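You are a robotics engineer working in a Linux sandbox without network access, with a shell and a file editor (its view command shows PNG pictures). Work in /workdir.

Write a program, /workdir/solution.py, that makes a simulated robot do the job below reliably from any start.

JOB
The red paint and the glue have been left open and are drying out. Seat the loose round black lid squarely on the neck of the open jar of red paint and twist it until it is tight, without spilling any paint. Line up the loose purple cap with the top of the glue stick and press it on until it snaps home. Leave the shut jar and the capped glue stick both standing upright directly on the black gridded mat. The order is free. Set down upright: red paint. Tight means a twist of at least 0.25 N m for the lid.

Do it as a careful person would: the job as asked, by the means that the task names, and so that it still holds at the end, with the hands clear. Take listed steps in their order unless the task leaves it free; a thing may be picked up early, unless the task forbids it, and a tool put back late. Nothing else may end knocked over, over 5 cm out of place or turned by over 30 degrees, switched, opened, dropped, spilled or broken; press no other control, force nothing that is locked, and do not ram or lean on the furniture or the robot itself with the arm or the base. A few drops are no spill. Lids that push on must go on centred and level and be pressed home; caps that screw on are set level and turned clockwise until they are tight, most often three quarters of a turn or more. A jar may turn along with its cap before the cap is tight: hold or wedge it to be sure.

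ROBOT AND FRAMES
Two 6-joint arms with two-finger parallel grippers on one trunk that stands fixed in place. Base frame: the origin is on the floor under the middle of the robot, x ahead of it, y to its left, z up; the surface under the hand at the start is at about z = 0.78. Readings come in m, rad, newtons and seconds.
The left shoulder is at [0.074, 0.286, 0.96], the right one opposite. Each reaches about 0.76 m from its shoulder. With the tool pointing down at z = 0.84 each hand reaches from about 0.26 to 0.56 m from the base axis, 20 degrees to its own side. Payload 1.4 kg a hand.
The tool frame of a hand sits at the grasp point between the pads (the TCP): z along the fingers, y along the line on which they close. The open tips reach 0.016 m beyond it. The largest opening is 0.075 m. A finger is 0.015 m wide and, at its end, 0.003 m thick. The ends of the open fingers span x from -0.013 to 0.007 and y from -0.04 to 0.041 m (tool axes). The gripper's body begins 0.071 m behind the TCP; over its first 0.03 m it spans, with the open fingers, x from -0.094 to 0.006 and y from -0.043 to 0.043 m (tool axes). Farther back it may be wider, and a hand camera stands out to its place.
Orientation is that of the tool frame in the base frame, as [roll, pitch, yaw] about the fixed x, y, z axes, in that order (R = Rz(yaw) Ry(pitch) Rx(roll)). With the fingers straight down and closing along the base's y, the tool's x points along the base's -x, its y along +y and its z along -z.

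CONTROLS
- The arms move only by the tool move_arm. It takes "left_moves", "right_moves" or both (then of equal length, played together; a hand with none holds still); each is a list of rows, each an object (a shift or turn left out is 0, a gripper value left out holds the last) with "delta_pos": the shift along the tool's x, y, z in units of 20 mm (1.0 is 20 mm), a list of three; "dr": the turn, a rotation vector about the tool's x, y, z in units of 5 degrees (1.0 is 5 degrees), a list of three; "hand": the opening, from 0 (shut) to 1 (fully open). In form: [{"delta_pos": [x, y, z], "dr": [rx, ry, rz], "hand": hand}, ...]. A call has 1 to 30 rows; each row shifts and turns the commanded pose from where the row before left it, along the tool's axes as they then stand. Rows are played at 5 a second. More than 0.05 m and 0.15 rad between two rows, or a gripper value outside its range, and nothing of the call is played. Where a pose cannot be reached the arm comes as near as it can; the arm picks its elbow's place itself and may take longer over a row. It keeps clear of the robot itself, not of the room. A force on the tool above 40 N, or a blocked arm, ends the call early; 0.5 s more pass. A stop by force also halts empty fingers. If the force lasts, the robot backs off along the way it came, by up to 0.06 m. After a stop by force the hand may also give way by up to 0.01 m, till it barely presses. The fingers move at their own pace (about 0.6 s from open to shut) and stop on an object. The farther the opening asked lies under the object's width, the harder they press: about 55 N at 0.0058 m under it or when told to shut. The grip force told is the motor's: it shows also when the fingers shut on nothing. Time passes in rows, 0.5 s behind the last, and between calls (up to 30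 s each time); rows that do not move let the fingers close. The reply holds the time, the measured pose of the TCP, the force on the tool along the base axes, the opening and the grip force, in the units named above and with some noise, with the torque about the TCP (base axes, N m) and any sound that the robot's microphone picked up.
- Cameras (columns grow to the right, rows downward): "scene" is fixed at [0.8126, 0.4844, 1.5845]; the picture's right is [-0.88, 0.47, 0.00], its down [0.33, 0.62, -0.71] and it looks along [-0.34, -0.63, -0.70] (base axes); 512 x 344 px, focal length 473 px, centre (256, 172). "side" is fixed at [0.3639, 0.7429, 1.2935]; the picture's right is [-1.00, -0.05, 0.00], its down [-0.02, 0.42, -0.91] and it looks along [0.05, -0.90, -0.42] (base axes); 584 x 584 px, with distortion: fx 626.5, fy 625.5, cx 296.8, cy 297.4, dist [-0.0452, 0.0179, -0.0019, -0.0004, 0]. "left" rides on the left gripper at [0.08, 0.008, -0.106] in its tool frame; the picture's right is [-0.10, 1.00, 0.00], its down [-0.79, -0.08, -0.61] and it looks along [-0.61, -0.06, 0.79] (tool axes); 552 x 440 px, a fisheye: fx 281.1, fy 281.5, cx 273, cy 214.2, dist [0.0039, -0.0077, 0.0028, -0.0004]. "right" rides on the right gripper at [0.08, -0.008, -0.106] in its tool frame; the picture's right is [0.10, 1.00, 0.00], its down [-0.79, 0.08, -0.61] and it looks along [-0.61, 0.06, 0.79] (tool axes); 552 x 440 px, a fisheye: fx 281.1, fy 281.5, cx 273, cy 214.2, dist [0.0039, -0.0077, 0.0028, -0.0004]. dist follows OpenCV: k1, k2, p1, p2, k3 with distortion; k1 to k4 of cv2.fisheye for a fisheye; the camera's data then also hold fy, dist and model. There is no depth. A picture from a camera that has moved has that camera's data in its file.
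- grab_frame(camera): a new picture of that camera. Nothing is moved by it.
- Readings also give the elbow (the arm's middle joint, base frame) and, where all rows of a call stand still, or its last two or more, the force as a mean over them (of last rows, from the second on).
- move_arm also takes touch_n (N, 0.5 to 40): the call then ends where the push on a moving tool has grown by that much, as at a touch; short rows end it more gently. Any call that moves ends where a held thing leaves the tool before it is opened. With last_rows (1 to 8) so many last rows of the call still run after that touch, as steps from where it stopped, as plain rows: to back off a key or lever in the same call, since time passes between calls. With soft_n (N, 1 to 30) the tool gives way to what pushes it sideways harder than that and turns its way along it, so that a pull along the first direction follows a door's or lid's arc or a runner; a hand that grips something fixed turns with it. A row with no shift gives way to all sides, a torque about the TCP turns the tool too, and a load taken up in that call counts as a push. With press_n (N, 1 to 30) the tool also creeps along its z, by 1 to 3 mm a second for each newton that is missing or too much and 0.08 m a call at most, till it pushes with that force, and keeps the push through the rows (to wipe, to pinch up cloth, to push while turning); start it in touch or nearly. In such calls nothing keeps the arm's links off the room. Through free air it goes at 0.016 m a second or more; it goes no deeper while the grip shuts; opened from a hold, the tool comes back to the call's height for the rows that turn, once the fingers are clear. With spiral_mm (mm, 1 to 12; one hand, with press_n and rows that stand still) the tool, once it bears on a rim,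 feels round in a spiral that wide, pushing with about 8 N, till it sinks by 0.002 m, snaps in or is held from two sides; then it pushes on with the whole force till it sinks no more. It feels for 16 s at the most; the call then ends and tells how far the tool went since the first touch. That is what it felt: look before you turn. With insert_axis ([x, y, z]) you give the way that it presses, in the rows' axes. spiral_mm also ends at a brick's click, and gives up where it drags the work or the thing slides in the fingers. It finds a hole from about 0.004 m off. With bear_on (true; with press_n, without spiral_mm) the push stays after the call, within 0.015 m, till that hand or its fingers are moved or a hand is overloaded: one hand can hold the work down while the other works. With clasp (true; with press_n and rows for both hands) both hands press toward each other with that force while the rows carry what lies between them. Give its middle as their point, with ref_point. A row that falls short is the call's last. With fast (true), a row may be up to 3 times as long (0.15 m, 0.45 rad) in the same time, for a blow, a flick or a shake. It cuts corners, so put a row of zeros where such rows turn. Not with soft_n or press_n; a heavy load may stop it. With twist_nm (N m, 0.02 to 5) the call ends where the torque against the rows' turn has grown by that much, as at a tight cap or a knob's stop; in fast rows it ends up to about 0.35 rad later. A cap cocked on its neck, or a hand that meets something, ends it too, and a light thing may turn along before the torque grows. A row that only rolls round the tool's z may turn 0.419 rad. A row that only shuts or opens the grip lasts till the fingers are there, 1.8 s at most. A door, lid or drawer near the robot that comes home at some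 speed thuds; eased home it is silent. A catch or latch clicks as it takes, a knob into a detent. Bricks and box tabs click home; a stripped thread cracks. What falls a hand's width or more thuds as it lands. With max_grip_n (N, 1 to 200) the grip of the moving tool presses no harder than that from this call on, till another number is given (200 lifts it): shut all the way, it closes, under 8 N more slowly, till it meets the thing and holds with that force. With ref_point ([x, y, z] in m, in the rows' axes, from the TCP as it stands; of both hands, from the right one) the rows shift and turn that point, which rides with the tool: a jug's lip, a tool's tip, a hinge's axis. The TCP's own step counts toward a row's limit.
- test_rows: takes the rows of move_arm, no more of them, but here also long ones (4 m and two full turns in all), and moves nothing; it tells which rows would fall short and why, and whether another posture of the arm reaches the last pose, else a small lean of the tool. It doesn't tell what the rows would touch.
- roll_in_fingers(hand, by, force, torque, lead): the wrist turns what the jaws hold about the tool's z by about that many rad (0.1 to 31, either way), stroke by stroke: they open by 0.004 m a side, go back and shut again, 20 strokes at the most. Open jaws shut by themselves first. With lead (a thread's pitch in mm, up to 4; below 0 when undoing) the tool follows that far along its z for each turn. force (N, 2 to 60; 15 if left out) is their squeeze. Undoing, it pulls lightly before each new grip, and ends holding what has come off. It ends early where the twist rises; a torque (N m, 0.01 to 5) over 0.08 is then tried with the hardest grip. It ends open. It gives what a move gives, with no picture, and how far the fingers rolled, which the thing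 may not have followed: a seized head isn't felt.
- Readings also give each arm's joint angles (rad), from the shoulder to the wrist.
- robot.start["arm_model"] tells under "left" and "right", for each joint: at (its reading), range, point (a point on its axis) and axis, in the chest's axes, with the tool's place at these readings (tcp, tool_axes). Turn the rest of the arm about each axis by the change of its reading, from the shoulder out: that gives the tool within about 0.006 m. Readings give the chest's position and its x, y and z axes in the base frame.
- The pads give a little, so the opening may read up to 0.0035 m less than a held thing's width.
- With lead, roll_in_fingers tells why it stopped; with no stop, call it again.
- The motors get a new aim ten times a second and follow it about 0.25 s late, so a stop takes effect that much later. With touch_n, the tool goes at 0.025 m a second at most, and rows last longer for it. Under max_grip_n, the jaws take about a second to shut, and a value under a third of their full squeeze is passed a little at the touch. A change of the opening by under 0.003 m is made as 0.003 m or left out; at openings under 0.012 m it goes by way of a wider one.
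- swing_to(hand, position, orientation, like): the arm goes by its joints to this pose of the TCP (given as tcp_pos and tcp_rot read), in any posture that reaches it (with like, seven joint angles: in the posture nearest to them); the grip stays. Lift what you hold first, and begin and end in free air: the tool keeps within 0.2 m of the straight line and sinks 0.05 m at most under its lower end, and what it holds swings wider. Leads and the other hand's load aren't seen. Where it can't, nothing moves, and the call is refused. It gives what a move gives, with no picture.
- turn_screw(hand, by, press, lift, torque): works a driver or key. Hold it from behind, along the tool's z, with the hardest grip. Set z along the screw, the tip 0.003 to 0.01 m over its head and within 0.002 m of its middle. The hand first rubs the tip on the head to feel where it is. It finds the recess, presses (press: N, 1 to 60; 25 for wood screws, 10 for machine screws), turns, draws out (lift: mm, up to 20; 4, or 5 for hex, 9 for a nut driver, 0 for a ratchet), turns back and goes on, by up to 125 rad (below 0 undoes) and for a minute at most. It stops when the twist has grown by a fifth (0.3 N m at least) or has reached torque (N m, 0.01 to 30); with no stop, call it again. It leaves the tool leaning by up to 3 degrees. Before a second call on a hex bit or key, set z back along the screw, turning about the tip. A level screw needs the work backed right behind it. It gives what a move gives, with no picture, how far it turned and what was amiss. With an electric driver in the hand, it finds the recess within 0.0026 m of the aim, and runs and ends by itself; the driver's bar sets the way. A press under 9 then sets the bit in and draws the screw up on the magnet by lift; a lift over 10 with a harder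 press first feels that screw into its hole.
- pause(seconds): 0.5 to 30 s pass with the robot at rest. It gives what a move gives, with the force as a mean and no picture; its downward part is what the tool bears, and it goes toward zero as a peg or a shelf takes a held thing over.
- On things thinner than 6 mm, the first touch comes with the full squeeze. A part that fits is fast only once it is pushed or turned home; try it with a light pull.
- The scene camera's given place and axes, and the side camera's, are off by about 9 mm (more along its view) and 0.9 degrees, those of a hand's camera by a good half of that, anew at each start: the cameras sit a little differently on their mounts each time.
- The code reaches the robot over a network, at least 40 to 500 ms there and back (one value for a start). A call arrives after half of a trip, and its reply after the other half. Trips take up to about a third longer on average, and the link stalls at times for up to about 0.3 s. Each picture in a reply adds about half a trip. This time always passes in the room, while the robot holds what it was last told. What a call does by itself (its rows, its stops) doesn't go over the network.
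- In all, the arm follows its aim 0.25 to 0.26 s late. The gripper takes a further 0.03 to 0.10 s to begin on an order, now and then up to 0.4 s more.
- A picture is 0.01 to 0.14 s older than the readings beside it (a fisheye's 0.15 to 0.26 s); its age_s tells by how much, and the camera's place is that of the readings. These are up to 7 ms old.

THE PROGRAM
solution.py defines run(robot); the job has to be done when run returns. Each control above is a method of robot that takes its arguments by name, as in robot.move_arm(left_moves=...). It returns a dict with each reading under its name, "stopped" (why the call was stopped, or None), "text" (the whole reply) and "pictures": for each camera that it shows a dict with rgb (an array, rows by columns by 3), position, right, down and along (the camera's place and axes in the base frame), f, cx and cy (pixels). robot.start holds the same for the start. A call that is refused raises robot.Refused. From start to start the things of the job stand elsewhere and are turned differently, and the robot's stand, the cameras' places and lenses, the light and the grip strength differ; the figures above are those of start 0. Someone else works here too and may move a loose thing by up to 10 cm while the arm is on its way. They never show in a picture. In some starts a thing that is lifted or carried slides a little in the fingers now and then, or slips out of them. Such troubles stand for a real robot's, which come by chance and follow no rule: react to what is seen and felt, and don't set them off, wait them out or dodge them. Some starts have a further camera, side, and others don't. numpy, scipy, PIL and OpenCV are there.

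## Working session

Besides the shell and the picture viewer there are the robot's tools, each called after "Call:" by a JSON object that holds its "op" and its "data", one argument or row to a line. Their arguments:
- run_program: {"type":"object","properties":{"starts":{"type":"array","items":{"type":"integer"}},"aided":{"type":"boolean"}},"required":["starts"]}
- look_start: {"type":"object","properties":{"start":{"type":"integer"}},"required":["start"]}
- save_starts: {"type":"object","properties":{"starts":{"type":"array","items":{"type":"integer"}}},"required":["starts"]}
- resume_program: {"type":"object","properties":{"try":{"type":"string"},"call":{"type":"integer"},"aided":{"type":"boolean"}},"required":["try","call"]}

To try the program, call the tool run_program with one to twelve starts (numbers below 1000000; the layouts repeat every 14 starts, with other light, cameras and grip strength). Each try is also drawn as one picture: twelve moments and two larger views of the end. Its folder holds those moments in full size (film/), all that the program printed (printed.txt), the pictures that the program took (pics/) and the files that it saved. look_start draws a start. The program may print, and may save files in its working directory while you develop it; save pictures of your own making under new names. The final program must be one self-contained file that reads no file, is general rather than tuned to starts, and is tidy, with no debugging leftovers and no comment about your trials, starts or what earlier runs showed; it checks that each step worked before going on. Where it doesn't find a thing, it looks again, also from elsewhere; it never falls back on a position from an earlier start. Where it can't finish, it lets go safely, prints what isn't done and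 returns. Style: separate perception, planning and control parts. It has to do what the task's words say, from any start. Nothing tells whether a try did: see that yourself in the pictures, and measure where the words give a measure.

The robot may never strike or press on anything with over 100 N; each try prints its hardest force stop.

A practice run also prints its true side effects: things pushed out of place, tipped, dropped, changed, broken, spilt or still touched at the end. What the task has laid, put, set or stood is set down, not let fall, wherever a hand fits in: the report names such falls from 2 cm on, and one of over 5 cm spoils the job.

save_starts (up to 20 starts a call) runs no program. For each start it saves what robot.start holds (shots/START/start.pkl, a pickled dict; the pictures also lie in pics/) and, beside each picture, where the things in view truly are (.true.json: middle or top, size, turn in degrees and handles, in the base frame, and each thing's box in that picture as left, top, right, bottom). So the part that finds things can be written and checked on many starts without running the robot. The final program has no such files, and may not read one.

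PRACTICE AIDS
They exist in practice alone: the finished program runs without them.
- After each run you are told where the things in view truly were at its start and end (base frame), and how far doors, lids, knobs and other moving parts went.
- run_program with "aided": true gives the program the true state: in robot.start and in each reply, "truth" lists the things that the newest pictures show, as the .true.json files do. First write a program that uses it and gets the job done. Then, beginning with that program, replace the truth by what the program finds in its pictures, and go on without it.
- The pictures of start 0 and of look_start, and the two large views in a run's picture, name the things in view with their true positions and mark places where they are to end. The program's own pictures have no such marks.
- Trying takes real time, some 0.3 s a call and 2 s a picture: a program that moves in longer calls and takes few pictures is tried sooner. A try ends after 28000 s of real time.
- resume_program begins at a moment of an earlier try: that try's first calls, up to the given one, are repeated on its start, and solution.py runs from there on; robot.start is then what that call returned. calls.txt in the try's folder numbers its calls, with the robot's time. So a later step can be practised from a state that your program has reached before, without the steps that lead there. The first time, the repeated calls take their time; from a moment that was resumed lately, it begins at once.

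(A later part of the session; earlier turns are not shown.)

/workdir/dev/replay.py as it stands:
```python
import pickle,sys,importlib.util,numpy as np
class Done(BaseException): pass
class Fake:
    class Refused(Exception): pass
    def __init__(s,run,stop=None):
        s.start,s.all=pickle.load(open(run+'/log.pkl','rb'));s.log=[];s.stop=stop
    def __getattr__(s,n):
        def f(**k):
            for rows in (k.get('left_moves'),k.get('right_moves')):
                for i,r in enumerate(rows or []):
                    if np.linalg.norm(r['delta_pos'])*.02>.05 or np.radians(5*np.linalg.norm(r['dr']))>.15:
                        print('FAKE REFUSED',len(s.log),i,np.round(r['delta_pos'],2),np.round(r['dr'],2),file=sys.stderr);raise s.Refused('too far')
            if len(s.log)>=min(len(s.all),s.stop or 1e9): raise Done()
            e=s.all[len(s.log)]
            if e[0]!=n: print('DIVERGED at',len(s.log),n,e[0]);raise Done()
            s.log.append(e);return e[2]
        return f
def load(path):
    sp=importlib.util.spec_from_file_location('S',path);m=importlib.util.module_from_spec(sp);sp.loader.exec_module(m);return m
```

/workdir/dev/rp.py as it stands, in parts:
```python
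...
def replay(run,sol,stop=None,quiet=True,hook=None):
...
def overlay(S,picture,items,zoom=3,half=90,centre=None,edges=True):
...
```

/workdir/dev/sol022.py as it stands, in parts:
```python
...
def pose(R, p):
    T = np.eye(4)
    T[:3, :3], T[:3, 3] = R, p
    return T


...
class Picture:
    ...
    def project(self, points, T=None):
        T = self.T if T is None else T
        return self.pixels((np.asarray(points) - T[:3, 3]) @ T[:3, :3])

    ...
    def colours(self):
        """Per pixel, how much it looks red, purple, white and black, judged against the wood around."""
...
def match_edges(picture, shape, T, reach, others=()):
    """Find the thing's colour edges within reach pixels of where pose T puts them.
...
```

Call:
{"op": "run_program", "data": {
  "starts": [16,9,19,20,21,22,23,24],
  "aided": true
}}

```text
start 16: the program ran to its end; ended at 454 s after 224 calls; force stops 0; side effects: none; picture: runs/022_start16/film.png
truly, at the start (base frame, m): brick red paint jar middle [0.353, 0.047, 0.809], turned -171.0 degrees; glass craft mat top [0.695, -0.05, 0.786], turned -90.0 degrees; glue stick middle [0.423, -0.16, 0.82], turned 68.0 degrees; lid middle [0.43, 0.15, 0.786], turned -90.0 degrees; glue stick cap middle [0.43, -0.2, 0.793], turned -90.0 degrees; brown crayon twist knob middle [0.547, -0.194, 0.794], turned to 1260.0 degrees (shut 0.0, open 1260.0); brown crayon middle [0.579, -0.154, 0.794], turned -129.0 degrees; brown crayon stick middle [0.613, -0.112, 0.794], slid to 0.028 (shut 0.0, open 0.028); glazed brick panel middle [0.575, 0.28, 0.782], turned -85.0 degrees
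truly, at the end (base frame, m): brick red paint jar middle [0.583, 0.138, 0.815], turned 155.0 degrees; glass craft mat top [0.695, -0.05, 0.786], turned -90.0 degrees; glue stick middle [0.585, -0.25, 0.826], turned 52.0 degrees; blank grey board middle [0.565, 0.43, 0.781], turned -93.0 degrees; glue stick cap middle [0.585, -0.25, 0.862], turned -173.0 degrees; wet paste panel middle [0.57, -0.375, 0.782], turned -96.0 degrees; glazed brick panel middle [0.575, 0.28, 0.782], turned -85.0 degrees; paste spreader middle [0.575, 0.55, 0.784], turned -12.0 degrees; brown crayon twist knob middle [0.547, -0.194, 0.794], turned to 1260.0 degrees (shut 0.0, open 1260.0); heat tool switch middle [0.645, -0.591, 0.84], slid to -0.0 (shut 0.0, open 0.014); blank grey board middle [0.655, 0.435, 0.781], turned -86.0 degrees; heat tool middle [0.649, -0.574, 0.807], turned -102.0 degrees; lid middle [0.583, 0.138, 0.841], turned -53.0 degrees; backing board middle [0.67, 0.295, 0.781], turned -94.0 degrees; brown crayon middle [0.579, -0.154, 0.794], turned -129.0 degrees; brown crayon cap middle [0.68, -0.24, 0.806], turned -90.0 degrees
truly, parts that move: brown crayon twist knob turns from 0 (shut) to 1260 (open) degrees: 1260 at the start, 1260 to 1260 on the way, 1260 at the end; brown crayon stick slides from 0 (shut) to 28 (open) mm: 28 at the start, 28 to 28 on the way, 28 at the end; heat tool switch slides from 0 (shut) to 14 (open) mm: -0 at the start, -0 to -0 on the way, -0 at the end; white crayon twist knob turns from 0 (shut) to 1260 (open) degrees: 630 at the start, 630 to 630 on the way, 630 at the end; black crayon twist knob turns from 0 (shut) to 1260 (open) degrees: 630 at the start, 630 to 630 on the way, 630 at the end
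Done: jar and glue stick are shut and stand on the mat.

start 9: the program ran to its end; ended at 389 s after 188 calls; force stops 0; side effects: none; picture: runs/022_start9/film.png
truly, at the start (base frame, m): brick red paint jar middle [0.45, 0.078, 0.809], turned 96.0 degrees; glass craft mat top [0.695, -0.05, 0.786], turned -90.0 degrees; glue stick middle [0.473, -0.186, 0.82], turned -60.0 degrees; glue stick cap middle [0.43, -0.2, 0.793], turned -90.0 degrees; brown crayon twist knob middle [0.547, -0.194, 0.794], turned to 1260.0 degrees (shut 0.0, open 1260.0); brown crayon middle [0.579, -0.154, 0.794], turned -129.0 degrees; blank grey board middle [0.565, 0.43, 0.781], turned -93.0 degrees; brown crayon stick middle [0.613, -0.112, 0.794], slid to 0.028 (shut 0.0, open 0.028); lid middle [0.43, 0.15, 0.786], turned -90.0 degrees; paste spreader middle [0.575, 0.55, 0.784], turned -12.0 degrees; glazed brick panel middle [0.575, 0.28, 0.782], turned -85.0 degrees; wet paste panel middle [0.57, -0.375, 0.782], turned -96.0 degrees; brown crayon cap middle [0.68, -0.24, 0.806], turned -90.0 degrees
truly, at the end (base frame, m): brick red paint jar middle [0.585, 0.137, 0.815], turned 50.0 degrees; glass craft mat top [0.695, -0.05, 0.786], turned -90.0 degrees; glue stick middle [0.564, -0.253, 0.826], turned -70.0 degrees; glue stick cap middle [0.564, -0.253, 0.862], turned -100.0 degrees; blank grey board middle [0.565, 0.43, 0.781], turned -93.0 degrees; wet paste panel middle [0.57, -0.375, 0.782], turned -96.0 degrees; paste spreader middle [0.575, 0.55, 0.784], turned -12.0 degrees; glazed brick panel middle [0.575, 0.28, 0.782], turned -85.0 degrees; brown crayon twist knob middle [0.547, -0.194, 0.794], turned to 1260.0 degrees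 (shut 0.0, open 1260.0); heat tool switch middle [0.645, -0.591, 0.84], slid to -0.0 (shut 0.0, open 0.014); blank grey board middle [0.655, 0.435, 0.781], turned -86.0 degrees; heat tool middle [0.649, -0.574, 0.807], turned -102.0 degrees; lid middle [0.585, 0.137, 0.841], turned -9.0 degrees; brown crayon middle [0.579, -0.154, 0.794], turned -129.0 degrees; backing board middle [0.67, 0.295, 0.781], turned -94.0 degrees; brown crayon cap middle [0.68, -0.24, 0.806], turned -90.0 degrees
truly, parts that move: brown crayon twist knob turns from 0 (shut) to 1260 (open) degrees: 1260 at the start, 1260 to 1260 on the way, 1260 at the end; brown crayon stick slides from 0 (shut) to 28 (open) mm: 28 at the start, 28 to 28 on the way, 28 at the end; heat tool switch slides from 0 (shut) to 14 (open) mm: -0 at the start, -0 to -0 on the way, -0 at the end; white crayon twist knob turns from 0 (shut) to 1260 (open) degrees: 630 at the start, 630 to 630 on the way, 630 at the end; black crayon twist knob turns from 0 (shut) to 1260 (open) degrees: 630 at the start, 630 to 630 on the way, 630 at the end
Done: jar and glue stick are shut and stand on the mat.

start 19: the program ran to its end; ended at 739 s after 334 calls; force stops 0; side effects: none; picture: runs/022_start19/film.png
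truly, at the start (base frame, m): brick red paint jar middle [0.426, 0.023, 0.809], turned -143.0 degrees; glass craft mat top [0.695, -0.1, 0.786], turned -90.0 degrees; glue stick middle [0.364, -0.158, 0.82], turned -145.0 degrees; glue stick cap middle [0.43, -0.25, 0.793], turned -90.0 degrees; lid middle [0.43, 0.1, 0.786], turned -90.0 degrees; brown crayon twist knob middle [0.547, -0.244, 0.794], turned to 1260.0 degrees (shut 0.0, open 1260.0); brown crayon middle [0.579, -0.204, 0.794], turned -129.0 degrees; brown crayon stick middle [0.613, -0.162, 0.794], slid to 0.028 (shut 0.0, open 0.028); glazed brick panel middle [0.575, 0.23, 0.782], turned -85.0 degrees; wet paste panel middle [0.57, -0.425, 0.782], turned -96.0 degrees
truly, at the end (base frame, m): brick red paint jar middle [0.5, 0.061, 0.812], turned 164.0 degrees; glass craft mat top [0.695, -0.1, 0.786], turned -90.0 degrees; glue stick middle [0.569, -0.112, 0.826], turned -149.0 degrees; wet paste panel middle [0.57, -0.425, 0.782], turned -96.0 degrees; blank grey board middle [0.565, 0.38, 0.781], turned -93.0 degrees; paste spreader middle [0.575, 0.5, 0.784], turned -12.0 degrees; brown crayon twist knob middle [0.547, -0.244, 0.794], turned to 1260.0 degrees (shut 0.0, open 1260.0); glazed brick panel middle [0.575, 0.23, 0.782], turned -85.0 degrees; brown crayon middle [0.579, -0.204, 0.794], turned -129.0 degrees; blank grey board middle [0.655, 0.385, 0.781], turned -86.0 degrees; glue stick cap middle [0.569, -0.112, 0.862], turned -72.0 degrees; brown crayon cap middle [0.68, -0.29, 0.806], turned -90.0 degrees; heat tool switch middle [0.645, -0.641, 0.84], slid to -0.0 (shut 0.0, open 0.014); heat tool middle [0.649, -0.624, 0.807], turned -102.0 degrees; brown crayon stick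 middle [0.613, -0.162, 0.794], slid to 0.028 (shut 0.0, open 0.028); lid middle [0.495, 0.061, 0.838], turned -17.0 degrees
truly, parts that move: brown crayon twist knob turns from 0 (shut) to 1260 (open) degrees: 1260 at the start, 1260 to 1260 on the way, 1260 at the end; brown crayon stick slides from 0 (shut) to 28 (open) mm: 28 at the start, 28 to 28 on the way, 28 at the end; heat tool switch slides from 0 (shut) to 14 (open) mm: -0 at the start, -0 to -0 on the way, -0 at the end; white crayon twist knob turns from 0 (shut) to 1260 (open) degrees: 630 at the start, 630 to 630 on the way, 630 at the end; black crayon twist knob turns from 0 (shut) to 1260 (open) degrees: 630 at the start, 630 to 630 on the way, 630 at the end; green crayon twist knob turns from 0 (shut) to 1260 (open) degrees: 630 at the start, 630 to 630 on the way, 630 at the end; yellow crayon twist knob turns from 0 (shut) to 1260 (open) degrees: 630 at the start, 630 to 630 on the way, 630 at the end; red crayon twist knob turns from 0 (shut) to 1260 (open) degrees: 630 at the start, 630 to 630 on the way, 630 at the end
Setback: the lid is not where it was.
Setback: the lid is not where it was.
Setback: the lid is not where it was.
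Setback: the lid is not where it was.
Setback: the lid is not where it was.
Setback: the lid is not where it was.
Setback: the left arm stopped: stopped in row 14 (left hand): the held thing left the tool; the commanded pose is now the measured one.
Setback: the paint jar is not where it was.
Setback: the paint jar is not where it was.
Not done: stand the jar on the mat.

start 20: the program ran to its end; ended at 375 s after 196 calls; force stops 0; side effects: none; picture: runs/022_start20/film.png
truly, at the start (base frame, m): brick red paint jar middle [0.412, 0.118, 0.809], turned -66.0 degrees; glass craft mat top [0.745, 0.0, 0.786], turned -90.0 degrees; glue stick middle [0.451, 0.011, 0.82], turned 53.0 degrees; glue stick cap middle [0.48, -0.15, 0.793], turned -90.0 degrees; brown crayon twist knob middle [0.597, -0.144, 0.794], turned to 1260.0 degrees (shut 0.0, open 1260.0); lid middle [0.48, 0.2, 0.786], turned -90.0 degrees; brown crayon middle [0.629, -0.104, 0.794], turned -129.0 degrees; blank grey board middle [0.615, 0.48, 0.781], turned -93.0 degrees
truly, at the end (base frame, m): brick red paint jar middle [0.631, 0.058, 0.815], turned -114.0 degrees; glass craft mat top [0.745, 0.0, 0.786], turned -90.0 degrees; glue stick middle [0.621, 0.167, 0.826], turned 76.0 degrees; blank grey board middle [0.615, 0.48, 0.781], turned -93.0 degrees; glazed brick panel middle [0.625, 0.33, 0.782], turned -85.0 degrees; wet paste panel middle [0.62, -0.325, 0.782], turned -96.0 degrees; glue stick cap middle [0.621, 0.167, 0.862], turned -49.0 degrees; heat tool switch middle [0.695, -0.541, 0.84], slid to -0.0 (shut 0.0, open 0.014); paste spreader middle [0.625, 0.6, 0.784], turned -12.0 degrees; heat tool middle [0.699, -0.524, 0.807],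 turned -102.0 degrees; blank grey board middle [0.705, 0.485, 0.781], turned -86.0 degrees; brown crayon twist knob middle [0.597, -0.144, 0.794], turned to 1260.0 degrees (shut 0.0, open 1260.0)
truly, parts that move: brown crayon twist knob turns from 0 (shut) to 1260 (open) degrees: 1260 at the start, 1260 to 1260 on the way, 1260 at the end; heat tool switch slides from 0 (shut) to 14 (open) mm: -0 at the start, -0 to -0 on the way, -0 at the end; brown crayon stick slides from 0 (shut) to 28 (open) mm: 28 at the start, 28 to 28 on the way, 28 at the end; white crayon twist knob turns from 0 (shut) to 1260 (open) degrees: 630 at the start, 630 to 630 on the way, 630 at the end; black crayon twist knob turns from 0 (shut) to 1260 (open) degrees: 630 at the start, 630 to 630 on the way, 630 at the end
Done: jar and glue stick are shut and stand on the mat.

start 21: the program ran to its end; ended at 473 s after 215 calls; force stops 0; side effects: none; picture: runs/022_start21/film.png
truly, at the start (base frame, m): brick red paint jar middle [0.329, -0.081, 0.809], turned 20.0 degrees; glass craft mat top [0.645, -0.1, 0.786], turned -90.0 degrees; glue stick middle [0.406, -0.114, 0.82], turned 60.0 degrees; glue stick cap middle [0.38, -0.25, 0.793], turned -90.0 degrees; lid middle [0.38, 0.1, 0.786], turned -90.0 degrees; brown crayon twist knob middle [0.497, -0.244, 0.794], turned to 1260.0 degrees (shut 0.0, open 1260.0); brown crayon middle [0.529, -0.204, 0.794], turned -129.0 degrees; brown crayon stick middle [0.563, -0.162, 0.794], slid to 0.028 (shut 0.0, open 0.028); wet paste panel middle [0.52, -0.425, 0.782], turned -96.0 degrees; brown crayon cap middle [0.63, -0.29, 0.806], turned -90.0 degrees; glazed brick panel middle [0.525, 0.23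, 0.782], turned -85.0 degrees; glass craft mat middle [0.645, -0.1, 0.783], turned -90.0 degrees; ruined brick wall panel middle [0.663, -0.145, 0.79], turned -104.0 degrees
truly, at the end (base frame, m): brick red paint jar middle [0.528, 0.09, 0.815], turned -3.0 degrees; glass craft mat top [0.645, -0.1, 0.786], turned -90.0 degrees; glue stick middle [0.519, -0.109, 0.826], turned 69.0 degrees; wet paste panel middle [0.52, -0.425, 0.782], turned -96.0 degrees; blank grey board middle [0.515, 0.38, 0.781], turned -93.0 degrees; paste spreader middle [0.525, 0.5, 0.784], turned -12.0 degrees; brown crayon twist knob middle [0.497, -0.244, 0.794], turned to 1260.0 degrees (shut 0.0, open 1260.0); blank grey board middle [0.605, 0.385, 0.781], turned -86.0 degrees; glazed brick panel middle [0.525, 0.23, 0.782], turned -85.0 degrees; brown crayon middle [0.529, -0.204, 0.794], turned -129.0 degrees; heat tool switch middle [0.595, -0.641, 0.84], slid to -0.0 (shut 0.0, open 0.014); brown crayon cap middle [0.63, -0.29, 0.806], turned -90.0 degrees; heat tool middle [0.599, -0.624, 0.807], turned -102.0 degrees; glue stick cap middle [0.519, -0.109, 0.862], turned -61.0 degrees; backing board middle [0.62, 0.245, 0.781], turned -94.0 degrees; brown crayon stick middle [0.563, -0.162, 0.794], slid to 0.028 (shut 0.0, open 0.028)
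truly, parts that move: brown crayon twist knob turns from 0 (shut) to 1260 (open) degrees: 1260 at the start, 1260 to 1260 on the way, 1260 at the end; brown crayon stick slides from 0 (shut) to 28 (open) mm: 28 at the start, 28 to 28 on the way, 28 at the end; heat tool switch slides from 0 (shut) to 14 (open) mm: -0 at the start, -0 to -0 on the way, -0 at the end; white crayon twist knob turns from 0 (shut) to 1260 (open) degrees: 630 at the start, 630 to 630 on the way, 630 at the end; press crank turns from -10 (shut) to 739 (open) degrees: 0 at the start, 0 to 0 on the way, 0 at the end; black crayon twist knob turns from 0 (shut) to 1260 (open) degrees: 630 at the start, 630 to 630 on the way, 630 at the end
Done: jar and glue stick are shut and stand on the mat.

start 22: the program ran to its end; ended at 406 s after 214 calls; force stops 0; side effects: none; picture: runs/022_start22/film.png
truly, at the start (base frame, m): brick red paint jar middle [0.357, 0.055, 0.809], turned -69.0 degrees; glass craft mat top [0.695, -0.05, 0.786], turned -90.0 degrees; glue stick middle [0.349, -0.133, 0.82], turned -13.0 degrees; glue stick cap middle [0.43, -0.2, 0.793], turned -90.0 degrees; brown crayon twist knob middle [0.547, -0.194, 0.794], turned to 1260.0 degrees (shut 0.0, open 1260.0); brown crayon middle [0.579, -0.154, 0.794], turned -129.0 degrees; blank grey board middle [0.565, 0.43, 0.781], turned -93.0 degrees; lid middle [0.43, 0.15, 0.786], turned -90.0 degrees; brown crayon stick middle [0.613, -0.112, 0.794], slid to 0.028 (shut 0.0, open 0.028); paste spreader middle [0.575, 0.55, 0.784], turned -12.0 degrees; glazed brick panel middle [0.575, 0.28, 0.782], turned -85.0 degrees; wet paste panel middle [0.57, -0.375, 0.782], turned -96.0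 degrees; blank grey board middle [0.655, 0.435, 0.781], turned -86.0 degrees; brown crayon cap middle [0.68, -0.24, 0.806], turned -90.0 degrees
truly, at the end (base frame, m): brick red paint jar middle [0.577, 0.135, 0.815], turned -100.0 degrees; glass craft mat top [0.695, -0.05, 0.786], turned -90.0 degrees; glue stick middle [0.57, -0.254, 0.826], turned -38.0 degrees; glue stick cap middle [0.57, -0.254, 0.862], turned -100.0 degrees; blank grey board middle [0.565, 0.43, 0.781], turned -93.0 degrees; wet paste panel middle [0.57, -0.375, 0.782], turned -96.0 degrees; paste spreader middle [0.575, 0.55, 0.784], turned -12.0 degrees; glazed brick panel middle [0.575, 0.28, 0.782], turned -85.0 degrees; heat tool switch middle [0.645, -0.591, 0.84], slid to -0.0 (shut 0.0, open 0.014); brown crayon twist knob middle [0.547, -0.194, 0.794], turned to 1260.0 degrees (shut 0.0, open 1260.0); blank grey board middle [0.655, 0.435, 0.781], turned -86.0 degrees; heat tool middle [0.649, -0.574, 0.807], turned -102.0 degrees; lid middle [0.577, 0.135, 0.841], turned -48.0 degrees; backing board middle [0.67, 0.295, 0.781], turned -94.0 degrees; brown crayon middle [0.579, -0.154, 0.794], turned -129.0 degrees; brown crayon cap middle [0.68, -0.24, 0.806], turned -90.0 degrees
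truly, parts that move: brown crayon twist knob turns from 0 (shut) to 1260 (open) degrees: 1260 at the start, 1260 to 1260 on the way, 1260 at the end; brown crayon stick slides from 0 (shut) to 28 (open) mm: 28 at the start, 28 to 28 on the way, 28 at the end; heat tool switch slides from 0 (shut) to 14 (open) mm: -0 at the start, -0 to -0 on the way, -0 at the end; white crayon twist knob turns from 0 (shut) to 1260 (open) degrees: 630 at the start, 630 to 630 on the way, 630 at the end; black crayon twist knob turns from 0 (shut) to 1260 (open) degrees: 630 at the start, 630 to 630 on the way, 630 at the end
Done: jar and glue stick are shut and stand on the mat.

start 23: the program ran to its end; ended at 459 s after 226 calls; force stops 0; side effects: none; picture: runs/022_start23/film.png
truly, at the start (base frame, m): brick red paint jar middle [0.45, 0.078, 0.809], turned 96.0 degrees; glass craft mat top [0.695, -0.05, 0.786], turned -90.0 degrees; glue stick middle [0.473, -0.186, 0.82], turned -60.0 degrees; glue stick cap middle [0.43, -0.2, 0.793], turned -90.0 degrees; brown crayon twist knob middle [0.547, -0.194, 0.794], turned to 1260.0 degrees (shut 0.0, open 1260.0); brown crayon middle [0.579, -0.154, 0.794], turned -129.0 degrees; blank grey board middle [0.565, 0.43, 0.781], turned -93.0 degrees; brown crayon stick middle [0.613, -0.112, 0.794], slid to 0.028 (shut 0.0, open 0.028); lid middle [0.43, 0.15, 0.786], turned -90.0 degrees; paste spreader middle [0.575, 0.55, 0.784], turned -12.0 degrees; glazed brick panel middle [0.575, 0.28, 0.782], turned -85.0 degrees; wet paste panel middle [0.57, -0.375, 0.782], turned -96.0 degrees; brown crayon cap middle [0.68, -0.24, 0.806], turned -90.0 degrees
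truly, at the end (base frame, m): brick red paint jar middle [0.578, 0.14, 0.815], turned 49.0 degrees; glass craft mat top [0.695, -0.05, 0.786], turned -90.0 degrees; glue stick middle [0.578, -0.249, 0.826], turned -70.0 degrees; glue stick cap middle [0.578, -0.249, 0.862], turned -100.0 degrees; blank grey board middle [0.565, 0.43, 0.781], turned -93.0 degrees; wet paste panel middle [0.57, -0.375, 0.782], turned -96.0 degrees; paste spreader middle [0.575, 0.55, 0.784], turned -12.0 degrees; glazed brick panel middle [0.575, 0.28, 0.782], turned -85.0 degrees; brown crayon twist knob middle [0.547, -0.194, 0.794], turned to 1260.0 degrees (shut 0.0, open 1260.0); heat tool switch middle [0.645, -0.591, 0.84], slid to -0.0 (shut 0.0, open 0.014); blank grey board middle [0.655, 0.435, 0.781], turned -86.0 degrees; heat tool middle [0.649, -0.574, 0.807], turned -102.0 degrees; lid middle [0.578, 0.14, 0.841], turned -9.0 degrees; backing board middle [0.67, 0.295, 0.781], turned -94.0 degrees; brown crayon middle [0.579, -0.154, 0.794], turned -129.0 degrees; brown crayon cap middle [0.68, -0.24, 0.806], turned -90.0 degrees
truly, parts that move: brown crayon twist knob turns from 0 (shut) to 1260 (open) degrees: 1260 at the start, 1260 to 1260 on the way, 1260 at the end; brown crayon stick slides from 0 (shut) to 28 (open) mm: 28 at the start, 28 to 28 on the way, 28 at the end; heat tool switch slides from 0 (shut) to 14 (open) mm: -0 at the start, -0 to -0 on the way, -0 at the end; white crayon twist knob turns from 0 (shut) to 1260 (open) degrees: 630 at the start, 630 to 630 on the way, 630 at the end; black crayon twist knob turns from 0 (shut) to 1260 (open) degrees: 630 at the start, 630 to 630 on the way, 630 at the end
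Done: jar and glue stick are shut and stand on the mat.

start 24: the program ran to its end; ended at 678 s after 324 calls; force stops 0; side effects: none; picture: runs/022_start24/film.png
truly, at the start (base frame, m): brick red paint jar middle [0.439, -0.016, 0.809], turned -107.0 degrees; glass craft mat top [0.695, 0.0, 0.786], turned -90.0 degrees; glue stick middle [0.479, -0.13, 0.82], turned -132.0 degrees; glue stick cap middle [0.43, -0.15, 0.793], turned -90.0 degrees; lid middle [0.43, 0.2, 0.786], turned -90.0 degrees; brown crayon twist knob middle [0.547, -0.144, 0.794], turned to 1260.0 degrees (shut 0.0, open 1260.0); brown crayon middle [0.579, -0.104, 0.794], turned -129.0 degrees; brown crayon stick middle [0.613, -0.062, 0.794], slid to 0.028 (shut 0.0, open 0.028)
truly, at the end (base frame, m): brick red paint jar middle [0.585, 0.151, 0.815], turned -140.0 degrees; glass craft mat top [0.695, 0.0, 0.786], turned -90.0 degrees; glue stick middle [0.564, -0.199, 0.826], turned -144.0 degrees; blank grey board middle [0.565, 0.48, 0.781], turned -93.0 degrees; glazed brick panel middle [0.575, 0.33, 0.782], turned -85.0 degrees; wet paste panel middle [0.57, -0.325, 0.782], turned -96.0 degrees; glue stick cap middle [0.564, -0.199, 0.862], turned -101.0 degrees; heat tool switch middle [0.645, -0.541, 0.84], slid to -0.0 (shut 0.0, open 0.014); paste spreader middle [0.575, 0.6, 0.784], turned -12.0 degrees; heat tool middle [0.649, -0.524, 0.807], turned -102.0 degrees; blank grey board middle [0.655, 0.485, 0.781], turned -86.0 degrees; lid middle [0.585, 0.151, 0.841], turned -57.0 degrees; backing board middle [0.67, 0.345, 0.781], turned -94.0 degrees; brown crayon twist knob middle [0.547, -0.144, 0.794], turned to 1260.0 degrees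 (shut 0.0, open 1260.0)
truly, parts that move: brown crayon twist knob turns from 0 (shut) to 1260 (open) degrees: 1260 at the start, 1260 to 1260 on the way, 1260 at the end; brown crayon stick slides from 0 (shut) to 28 (open) mm: 28 at the start, 28 to 28 on the way, 28 at the end; heat tool switch slides from 0 (shut) to 14 (open) mm: -0 at the start, -0 to -0 on the way, -0 at the end; white crayon twist knob turns from 0 (shut) to 1260 (open) degrees: 630 at the start, 630 to 630 on the way, 630 at the end; black crayon twist knob turns from 0 (shut) to 1260 (open) degrees: 630 at the start, 630 to 630 on the way, 630 at the end
Setback: the glue stick is not where it was.
Done: jar and glue stick are shut and stand on the mat.
```

```bash
cd /workdir && grep -n "seat_lid" runs/022_start19/dev.txt | head; awk '/> .* seat_lid/{f=1} f' runs/022_start19/dev.txt | cut -c1-200 | head -75
```

```text
48:> 66 seat_lid
56:> 76 seat_lid
65:> 87 seat_lid
76:> 101 seat_lid
84:> 110 seat_lid
93:> 121 seat_lid
104:> 135 seat_lid
> 66 seat_lid
> 66 find paint jar lid
  = 66 transfer (left 0.454 -1.332 [0.41 0.   0.83] -0.696) 0.1s
> 67 reach left lid 0.011 -1.332 0.454 0.067
  look 69 l lock 1.9/0.3 | jar +92/46/59/100 e[0.6 1.4 -0.7] | stick -15/50/82/13 | lid +102/89/97/100 e[0.9 0.2 0.6]
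  look 71 l lock 0.8/0.2 | jar +89/39/61/100 e[0.7 1.4 -0.9] | lid -33/23/94/100
Setback: the lid is not where it was.
> 71 clear_hands
> 76 seat_lid
> 76 find paint jar lid
  look 78 l lock 0.4/0.1 | jar +55/41/65/100 e[0.3 0.8 -0.1] | stick +39/74/87/68 e[0.7 -0.3 -0.2] | lid +64/100/97/100 e[0.6 -0.1 0.4]
  = 78 transfer (left 0.454 -1.333 [0.42 0.   0.83] -0.693) 0.1s
> 78 reach left lid 0.011 -1.333 0.454 0.067
  look 80 l lock 1.7/0.2 | jar +94/47/60/100 e[0.7 1.3 -0.8] | lid +101/86/97/100 e[1.0 0.1 0.5]
  look 82 l lock 1.3/0.2 | jar +87/38/61/100 e[0.8 0.8 -0.9] | lid -36/25/94/100
Setback: the lid is not where it was.
> 82 clear_hands
> 87 seat_lid
> 87 find paint jar lid
  look 89 l lock 0.7/0.1 | jar +55/42/65/100 e[0.1 0.6 -0.1] | stick +39/76/85/67 e[0.6 -0.5 -0.2] | lid +62/95/98/100 e[0.6 -0.0 0.4]
  = 89 transfer (left 0.454 -1.333 [0.42 0.   0.83] -0.694) 0.1s
> 89 reach left lid 0.011 -1.333 0.454 0.067
  look 91 l lock 0.8/0.1 | jar +100/51/60/100 e[0.5 1.3 -0.6] | lid +98/83/98/100 e[0.7 0.1 0.6]
  look 93 l lock 0.5/0.1 | jar +99/43/61/100 e[0.7 0.5 -0.9] | lid -30/21/94/100
Setback: the lid is not where it was.
> 93 clear_hands
> 98 inspect
  look 100 r lock 0.9/0.1 | jar +122/83/85/100 e[-0.3 -0.6 0.2] | stick +93/85/97/100 e[0.5 0.4 -0.1] | lid +46/98/88/61 e[-0.4 1.2 0.4]
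> 101 seat_lid
> 101 find paint jar lid
  = 101 transfer (left 0.454 -1.332 [0.42 0.   0.83] -0.697) 0.1s
> 101 reach left lid 0.011 -1.332 0.454 0.067
  look 103 l lock 0.8/0.1 | jar +95/48/59/100 e[0.5 1.5 -0.7] | stick -17/53/88/19 | lid +99/86/97/100 e[0.8 0.2 0.6]
  look 105 l lock 0.3/0.1 | jar +97/42/60/100 e[0.9 0.9 -1.0] | lid -31/21/95/100
Setback: the lid is not where it was.
> 105 clear_hands
> 110 seat_lid
> 110 find paint jar lid
  look 112 l lock 0.4/0.1 | jar +54/42/64/100 e[0.1 0.6 -0.1] | stick +38/76/84/63 e[0.5 -0.4 -0.2] | lid +61/95/98/100 e[0.5 -0.1 0.4]
  = 112 transfer (left 0.454 -1.333 [0.42 0.   0.83] -0.694) 0.1s
> 112 reach left lid 0.011 -1.333 0.454 0.067
  look 114 l lock 0.9/0.1 | jar +98/49/59/100 e[0.4 1.5 -0.7] | lid +97/82/97/100 e[0.8 0.1 0.5]
  look 116 l lock 0.5/0.1 | jar +84/37/61/100 e[0.8 0.1 -0.9] | lid -34/24/93/100
Setback: the lid is not where it was.
> 116 clear_hands
> 121 seat_lid
> 121 find paint jar lid
  look 123 l lock 0.6/0.1 | jar +62/46/64/100 e[0.2 0.6 -0.1] | stick +38/75/86/67 e[0.5 -0.6 -0.2] | lid +64/100/98/100 e[0.5 -0.3 0.4]
  = 123 transfer (left 0.454 -1.334 [0.42 0.   0.83] -0.694) 0.1s
> 123 reach left lid 0.011 -1.334 0.454 0.067
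  look 125 l lock 1.1/0.1 | jar +95/48/60/100 e[0.4 1.9 -0.6] | lid +97/82/97/100 e[0.8 0.0 0.5]
  look 127 l lock 0.3/0.1 | jar +83/36/60/100 e[0.8 0.5 -0.9] | lid -36/25/94/100
Setback: the lid is not where it was.
> 127 clear_hands
> 132 inspect
  look 134 r lock 0.2/0.1 | jar +114/76/84/100 e[-0.2 -0.5 0.2] | stick +90/82/96/100 e[0.6 0.5 -0.1] | lid +45/96/89/59 e[-0.3 1.2 0.4]
> 135 seat_lid
> 135 find paint jar lid
  = 135 transfer (left 0.454 -1.332 [0.42 0.   0.83] -0.696) 0.1s
> 135 reach left lid 0.011 -1.332 0.454 0.067
  look 137 l lock 0.5/0.1 | jar +91/46/59/100 e[0.5 1.6 -0.5] | stick -15/48/86/12 | lid +94/83/97/100 e[0.8 0.1 0.6]
  look 139 l lock 0.7/0.1 | jar +87/38/60/100 e[0.8 1.0 -0.7] | lid +72/50/94/100 e[0.9 0.2 0.5]
  settle 2 [2.0 -1.3 -2.6] -> [-0.3 0.4 -1.0 0.2 0.1 0.2]
> 141 take left lid
  look 145 l lock 0.4/0.0 | jar +63/59/61/62 e[-0.2 4.6 -0.0] | lid* 61>61/62 e[1.2 0.0 0.4] t0/1
> 145 bring left [0.42 0.01 0.85] -0.696
  look 147 l lock 0.8/0.1 | jar +146/72/69/84 e[0.4 0.5 -0.4] | stick +55/64/81/97 e[1.3 -0.6 -0.2] | lid* 64>67/66 e[0.5 0.5 -0.3]
  look 149 l lock 0.7/0.1 | jar +155/75/73/73 e[0.5 0.4 -0.5] | stick +67/71/85/100 e[1.6 -0.8 -0.2] | lid* 76>75/56 e[0.2 0.5 0.1]
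  settle 7 [-0.1 -0.9 -1.3] -> [-0.0 0.7 -1.3 0.5 0.1 0.5]
  lower 157 lid tilt 26 edge 58.1 aim [0.0 0.0 0.0] got [4.0 0.3 0.5]
  look 159 l lock 0.9/0.1 | jar +149/74/74/70 e[0.3 0.4 -0.3] | stick +60/62/84/100 e[1.1 -1.0 -0.2] | lid* 81>79/68 e[-0.1 0.8 -0.1]
  settle 7 [1.2 -2.1 0.1] -> [1.0 -0.5 -0.8 0.5 0.0 0.0]
  lower 167 lid tilt 26 edge 58.1 aim [0.0 0.0 0.0] got [-0.9 -0.0 -6.0]
  bear 168 8 z 50.7 [ 1.1 -1.3  7.5] gap 44.3
  bear 169 0 z 51.5 [0.  0.5 0.4] gap 44.3
```

View /workdir/runs/022_start19/film.png

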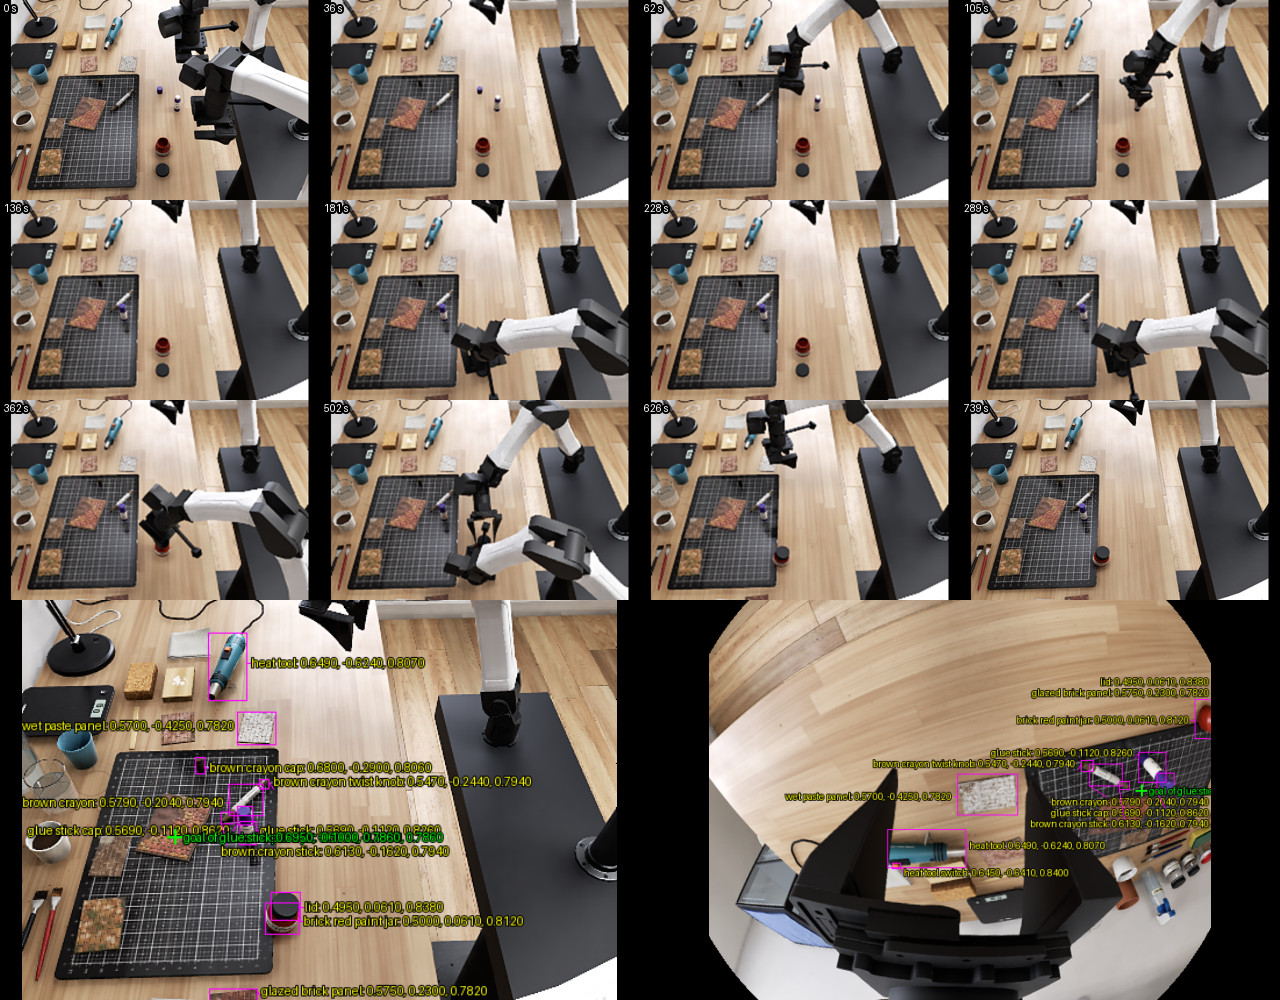

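```bash
cd /workdir && awk '/> .* tighten/{f=1} f' runs/022_start19/dev.txt | cut -c1-220 | sed -n 14,90p; cat dev/rp.py | head -60; cat dev/m2.py
```

```text
> 253 move paint jar <8>
  = 253 transfer (left 0.559 -0.710 [0.57 0.07 0.79] -0.424) 0.1s
> 253 reach left paint jar 0.058 -0.710 0.559 0.067
  look 256 l lock 0.3/0.1 | jar +148/74/83/100 e[0.1 0.8 -0.2] | stick +64/71/82/100 e[1.4 -0.6 -0.1]
  look 258 l lock 0.2/0.1 | jar +170/71/83/100 e[0.1 0.6 -0.4] | stick +68/69/88/100 e[2.5 -1.9 -0.3]
  settle 3 [0.7 -1.9 -3.7] -> [-0.0 -0.3 0.5 0.1 -0.0 0.1]
> 261 take left paint jar
  look 265 l lock 0.9/0.1 | jar* 140>143/143 e[0.9 0.8 -0.8] t1/1 | stick +47/57/88/92 e[1.4 -1.0 -0.3]
> 265 bring left [0.57 0.07 0.8 ] -0.424
   !! 266 move_arm stopped in row 14 (left hand): the held thing left the tool; the commanded pose is now the measured one ['stopped in row 14 (left hand): the held thing left the tool; the commanded pose is now the meas
Setback: the left arm stopped: stopped in row 14 (left hand): the held thing left the tool; the commanded pose is now the measured one.
> 266 clear_hands
> 271 find paint jar
  look 273 l lock 1.0/0.2 | jar? -23/17/73/100 | stick +26/63/57/37 e[0.4 -0.2 -0.2]
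  look 275 l lock 0.2/0.1 | jar? -44/35/75/100 | stick +23/77/82/38 e[0.9 -0.7 -0.2]
  look 277 l lock 0.4/0.2 | jar? -15/16/69/98 | stick -17/85/85/26
  look 279 l lock 0.3/0.1 | jar? -18/14/72/100 | stick +63/78/85/100 e[0.7 -0.6 -0.2]
  look 281 l lock 0.9/0.1 | jar? -26/25/50/100 | stick +49/80/79/100 e[0.4 -1.0 -0.2]
  look 283 l nolock | jar? -29/48/70/82 | stick +48/83/82/100 e[-0.1 0.4 -0.5]
  look 286 r lock 1.1/0.3 | jar? -40/37/86/100 | stick +42/89/94/52 e[1.1 0.1 -0.2]
  look 288 r lock 0.7/0.2 | jar? -36/33/86/100
  look 290 r lock 0.8/0.1 | jar? -43/33/84/100 | stick +55/82/91/75 e[0.7 0.4 -0.2]
  look 292 r lock 1.3/0.1 | jar? -36/38/86/100
  look 294 r lock 1.3/0.1 | jar +37/42/87/100 e[5.6 4.5 -3.0] t0/12
> 294 move paint jar <8>
  = 294 transfer (left 0.559 -0.529 [0.57 0.07 0.79] -0.424) 0.1s
> 295 reach left paint jar 0.058 -0.529 0.559 0.067
  look 297 l lock 0.5/0.0 | jar -43/22/77/100 | stick +30/65/75/46 e[0.7 -1.0 -0.2]
Setback: the paint jar is not where it was.
> 297 clear_hands
> 302 find paint jar
  look 304 l lock 0.6/0.1 | jar? -23/17/73/100 | stick +56/69/84/100 e[0.3 -0.2 -0.2]
  look 306 l lock 0.4/0.1 | jar? -42/33/75/100 | stick +20/71/78/34 e[1.0 -1.1 -0.2]
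  look 308 l lock 0.3/0.1 | jar? -13/14/67/100 | stick -16/80/83/26
  look 310 l lock 0.4/0.1 | jar? -30/24/71/100 | stick +58/73/85/100 e[0.5 -0.4 -0.2]
  look 312 l lock 1.1/0.1 | jar? -27/26/51/100 | stick +52/84/78/100 e[0.6 -0.6 -0.2]
  look 314 l lock 0.3/0.2 | jar? -24/41/69/81 | stick +46/79/82/100 e[0.2 -1.9 -0.2]
  look 317 r lock 1.2/0.1 | jar? -39/36/87/100 | stick +37/82/92/49 e[1.0 0.2 -0.2]
  look 319 r lock 0.9/0.2 | jar? -37/35/85/100
  look 321 r lock 0.8/0.1 | jar? -40/31/84/100 | stick +55/81/89/79 e[0.8 0.6 -0.2]
  look 323 r lock 0.9/0.1 | jar +41/43/86/100 e[2.6 5.2 -2.9] t0/12
> 323 move paint jar <8>
  = 323 transfer (left 0.559 -0.530 [0.57 0.07 0.79] -0.424) 0.1s
> 324 reach left paint jar 0.058 -0.530 0.559 0.067
  look 326 l lock 0.4/0.1 | jar -41/21/77/100 | stick +27/68/78/42 e[0.7 -0.9 -0.2]
Setback: the paint jar is not where it was.
> 326 clear_hands
> 331 inspect
  look 333 r lock 0.5/0.1 | jar? -37/30/86/100 | stick +97/89/97/100 e[0.6 0.5 -0.1]
Not done: stand the jar on the mat.
END 334
"""replay a run with a given solution file up to a call; returns module, job"""
import sys,io,contextlib
sys.path.insert(0,'/workdir/dev')
from replay import *
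import cv2
def replay(run,sol,stop=None,quiet=True,hook=None):
    S=load(sol);J=[]
    f=S.Job.__init__
    def init(s,*a): f(s,*a);J.append(s)
    S.Job.__init__=init
    if hook: hook(S,J)
    r=Fake('/workdir/runs/'+run,stop)
    try:
        with contextlib.redirect_stdout(io.StringIO() if quiet else sys.stdout): S.run(r)
    except Done: pass
    return S,J[0],r
def overlay(S,picture,items,zoom=3,half=90,centre=None,edges=True):
    uv0=picture.project(items[0][1][:3,3]+[0,0,items[0][0].height/2]) if centre is None else np.array(centre)
    x0,y0=int(np.clip(uv0[0]-half,0,picture.gray.shape[1]-2*half)),int(np.clip(uv0[1]-half,0,picture.gray.shape[0]-2*half))
    im=(255*(picture.rgb/255)**.6).astype(np.uint8)[y0:y0+2*half,x0:x0+2*half,::-1]
    im=cv2.resize(im,None,fx=zoom,fy=zoom,interpolation=cv2.INTER_CUBIC)
    for k,(shape,T) in enumerate(items):
        pts=shape.edges(S.apply(S.inv(T),picture.T[:3,3]),0.0015)[0]
        for u in picture.project(S.apply(T,pts)):
            cv2.circle(im,(int((u[0]-x0+.5)*zoom),int((u[1]-y0+.5)*zoom)),1,[(0,255,0),(0,255,255),(255,255,0),(255,0,255)][k],-1)
    return im
import sys,pickle,glob,cv2,numpy as np
ims=[]
for a in sys.argv[1:]:
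    run,ns=a.split(':');st,log=pickle.load(open(f'/workdir/runs/{run}/log.pkl','rb'))
    for n in ns.split(','):
        e=log[int(n)-1];p=list(e[2]['pictures'].values())[0];im=cv2.resize(p['rgb'][...,::-1],(480,383));cv2.putText(im,run+' '+n,(5,15),0,.5,(0,255,0),1);ims.append(im)
n=3;ims+=[ims[0]*0]*(-len(ims)%n)
cv2.imwrite('/workdir/pics/z.png',np.vstack([np.hstack(ims[i:i+n]) for i in range(0,len(ims),n)]))
```

```bash
cd /workdir && cat > dev/e1.py <<'E'
import sys;sys.path.insert(0,'/workdir/dev')
from rp import *
import numpy as np
ims=[]
for n in (71,82):
    S,J,r=replay('022_start19','/workdir/dev/sol022.py',n)
    arm=J.arms[0];p=arm.picture;lid=J.scene.lid
    im=overlay(S,p,[(lid.shape,lid.pose)],zoom=3,half=100)
    pts,found,normal,tried=S.match_edges(p,lid.shape,lid.pose,5,[(J.scene.jar.shape,J.scene.jar.pose)])
    print(len(pts),tried)
    uv0=p.project(lid.pose[:3,3]+[0,0,lid.shape.height/2]);x0,y0=int(uv0[0]-100),int(uv0[1]-100)
    for u in found: cv2.circle(im,(int((u[0]-x0+.5)*3),int((u[1]-y0+.5)*3)),2,(0,0,255),-1)
    ims.append(im)
    if n==82:
        c=(p.colours[y0:y0+200,x0:x0+200,3]*255).astype(np.uint8);ims.append(cv2.cvtColor(cv2.resize(c,None,fx=3,fy=3),cv2.COLOR_GRAY2BGR))
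cv2.imwrite('pics/z.png',np.hstack(ims))
E
python3 dev/e1.py
```

```text
78 142
75 141
```

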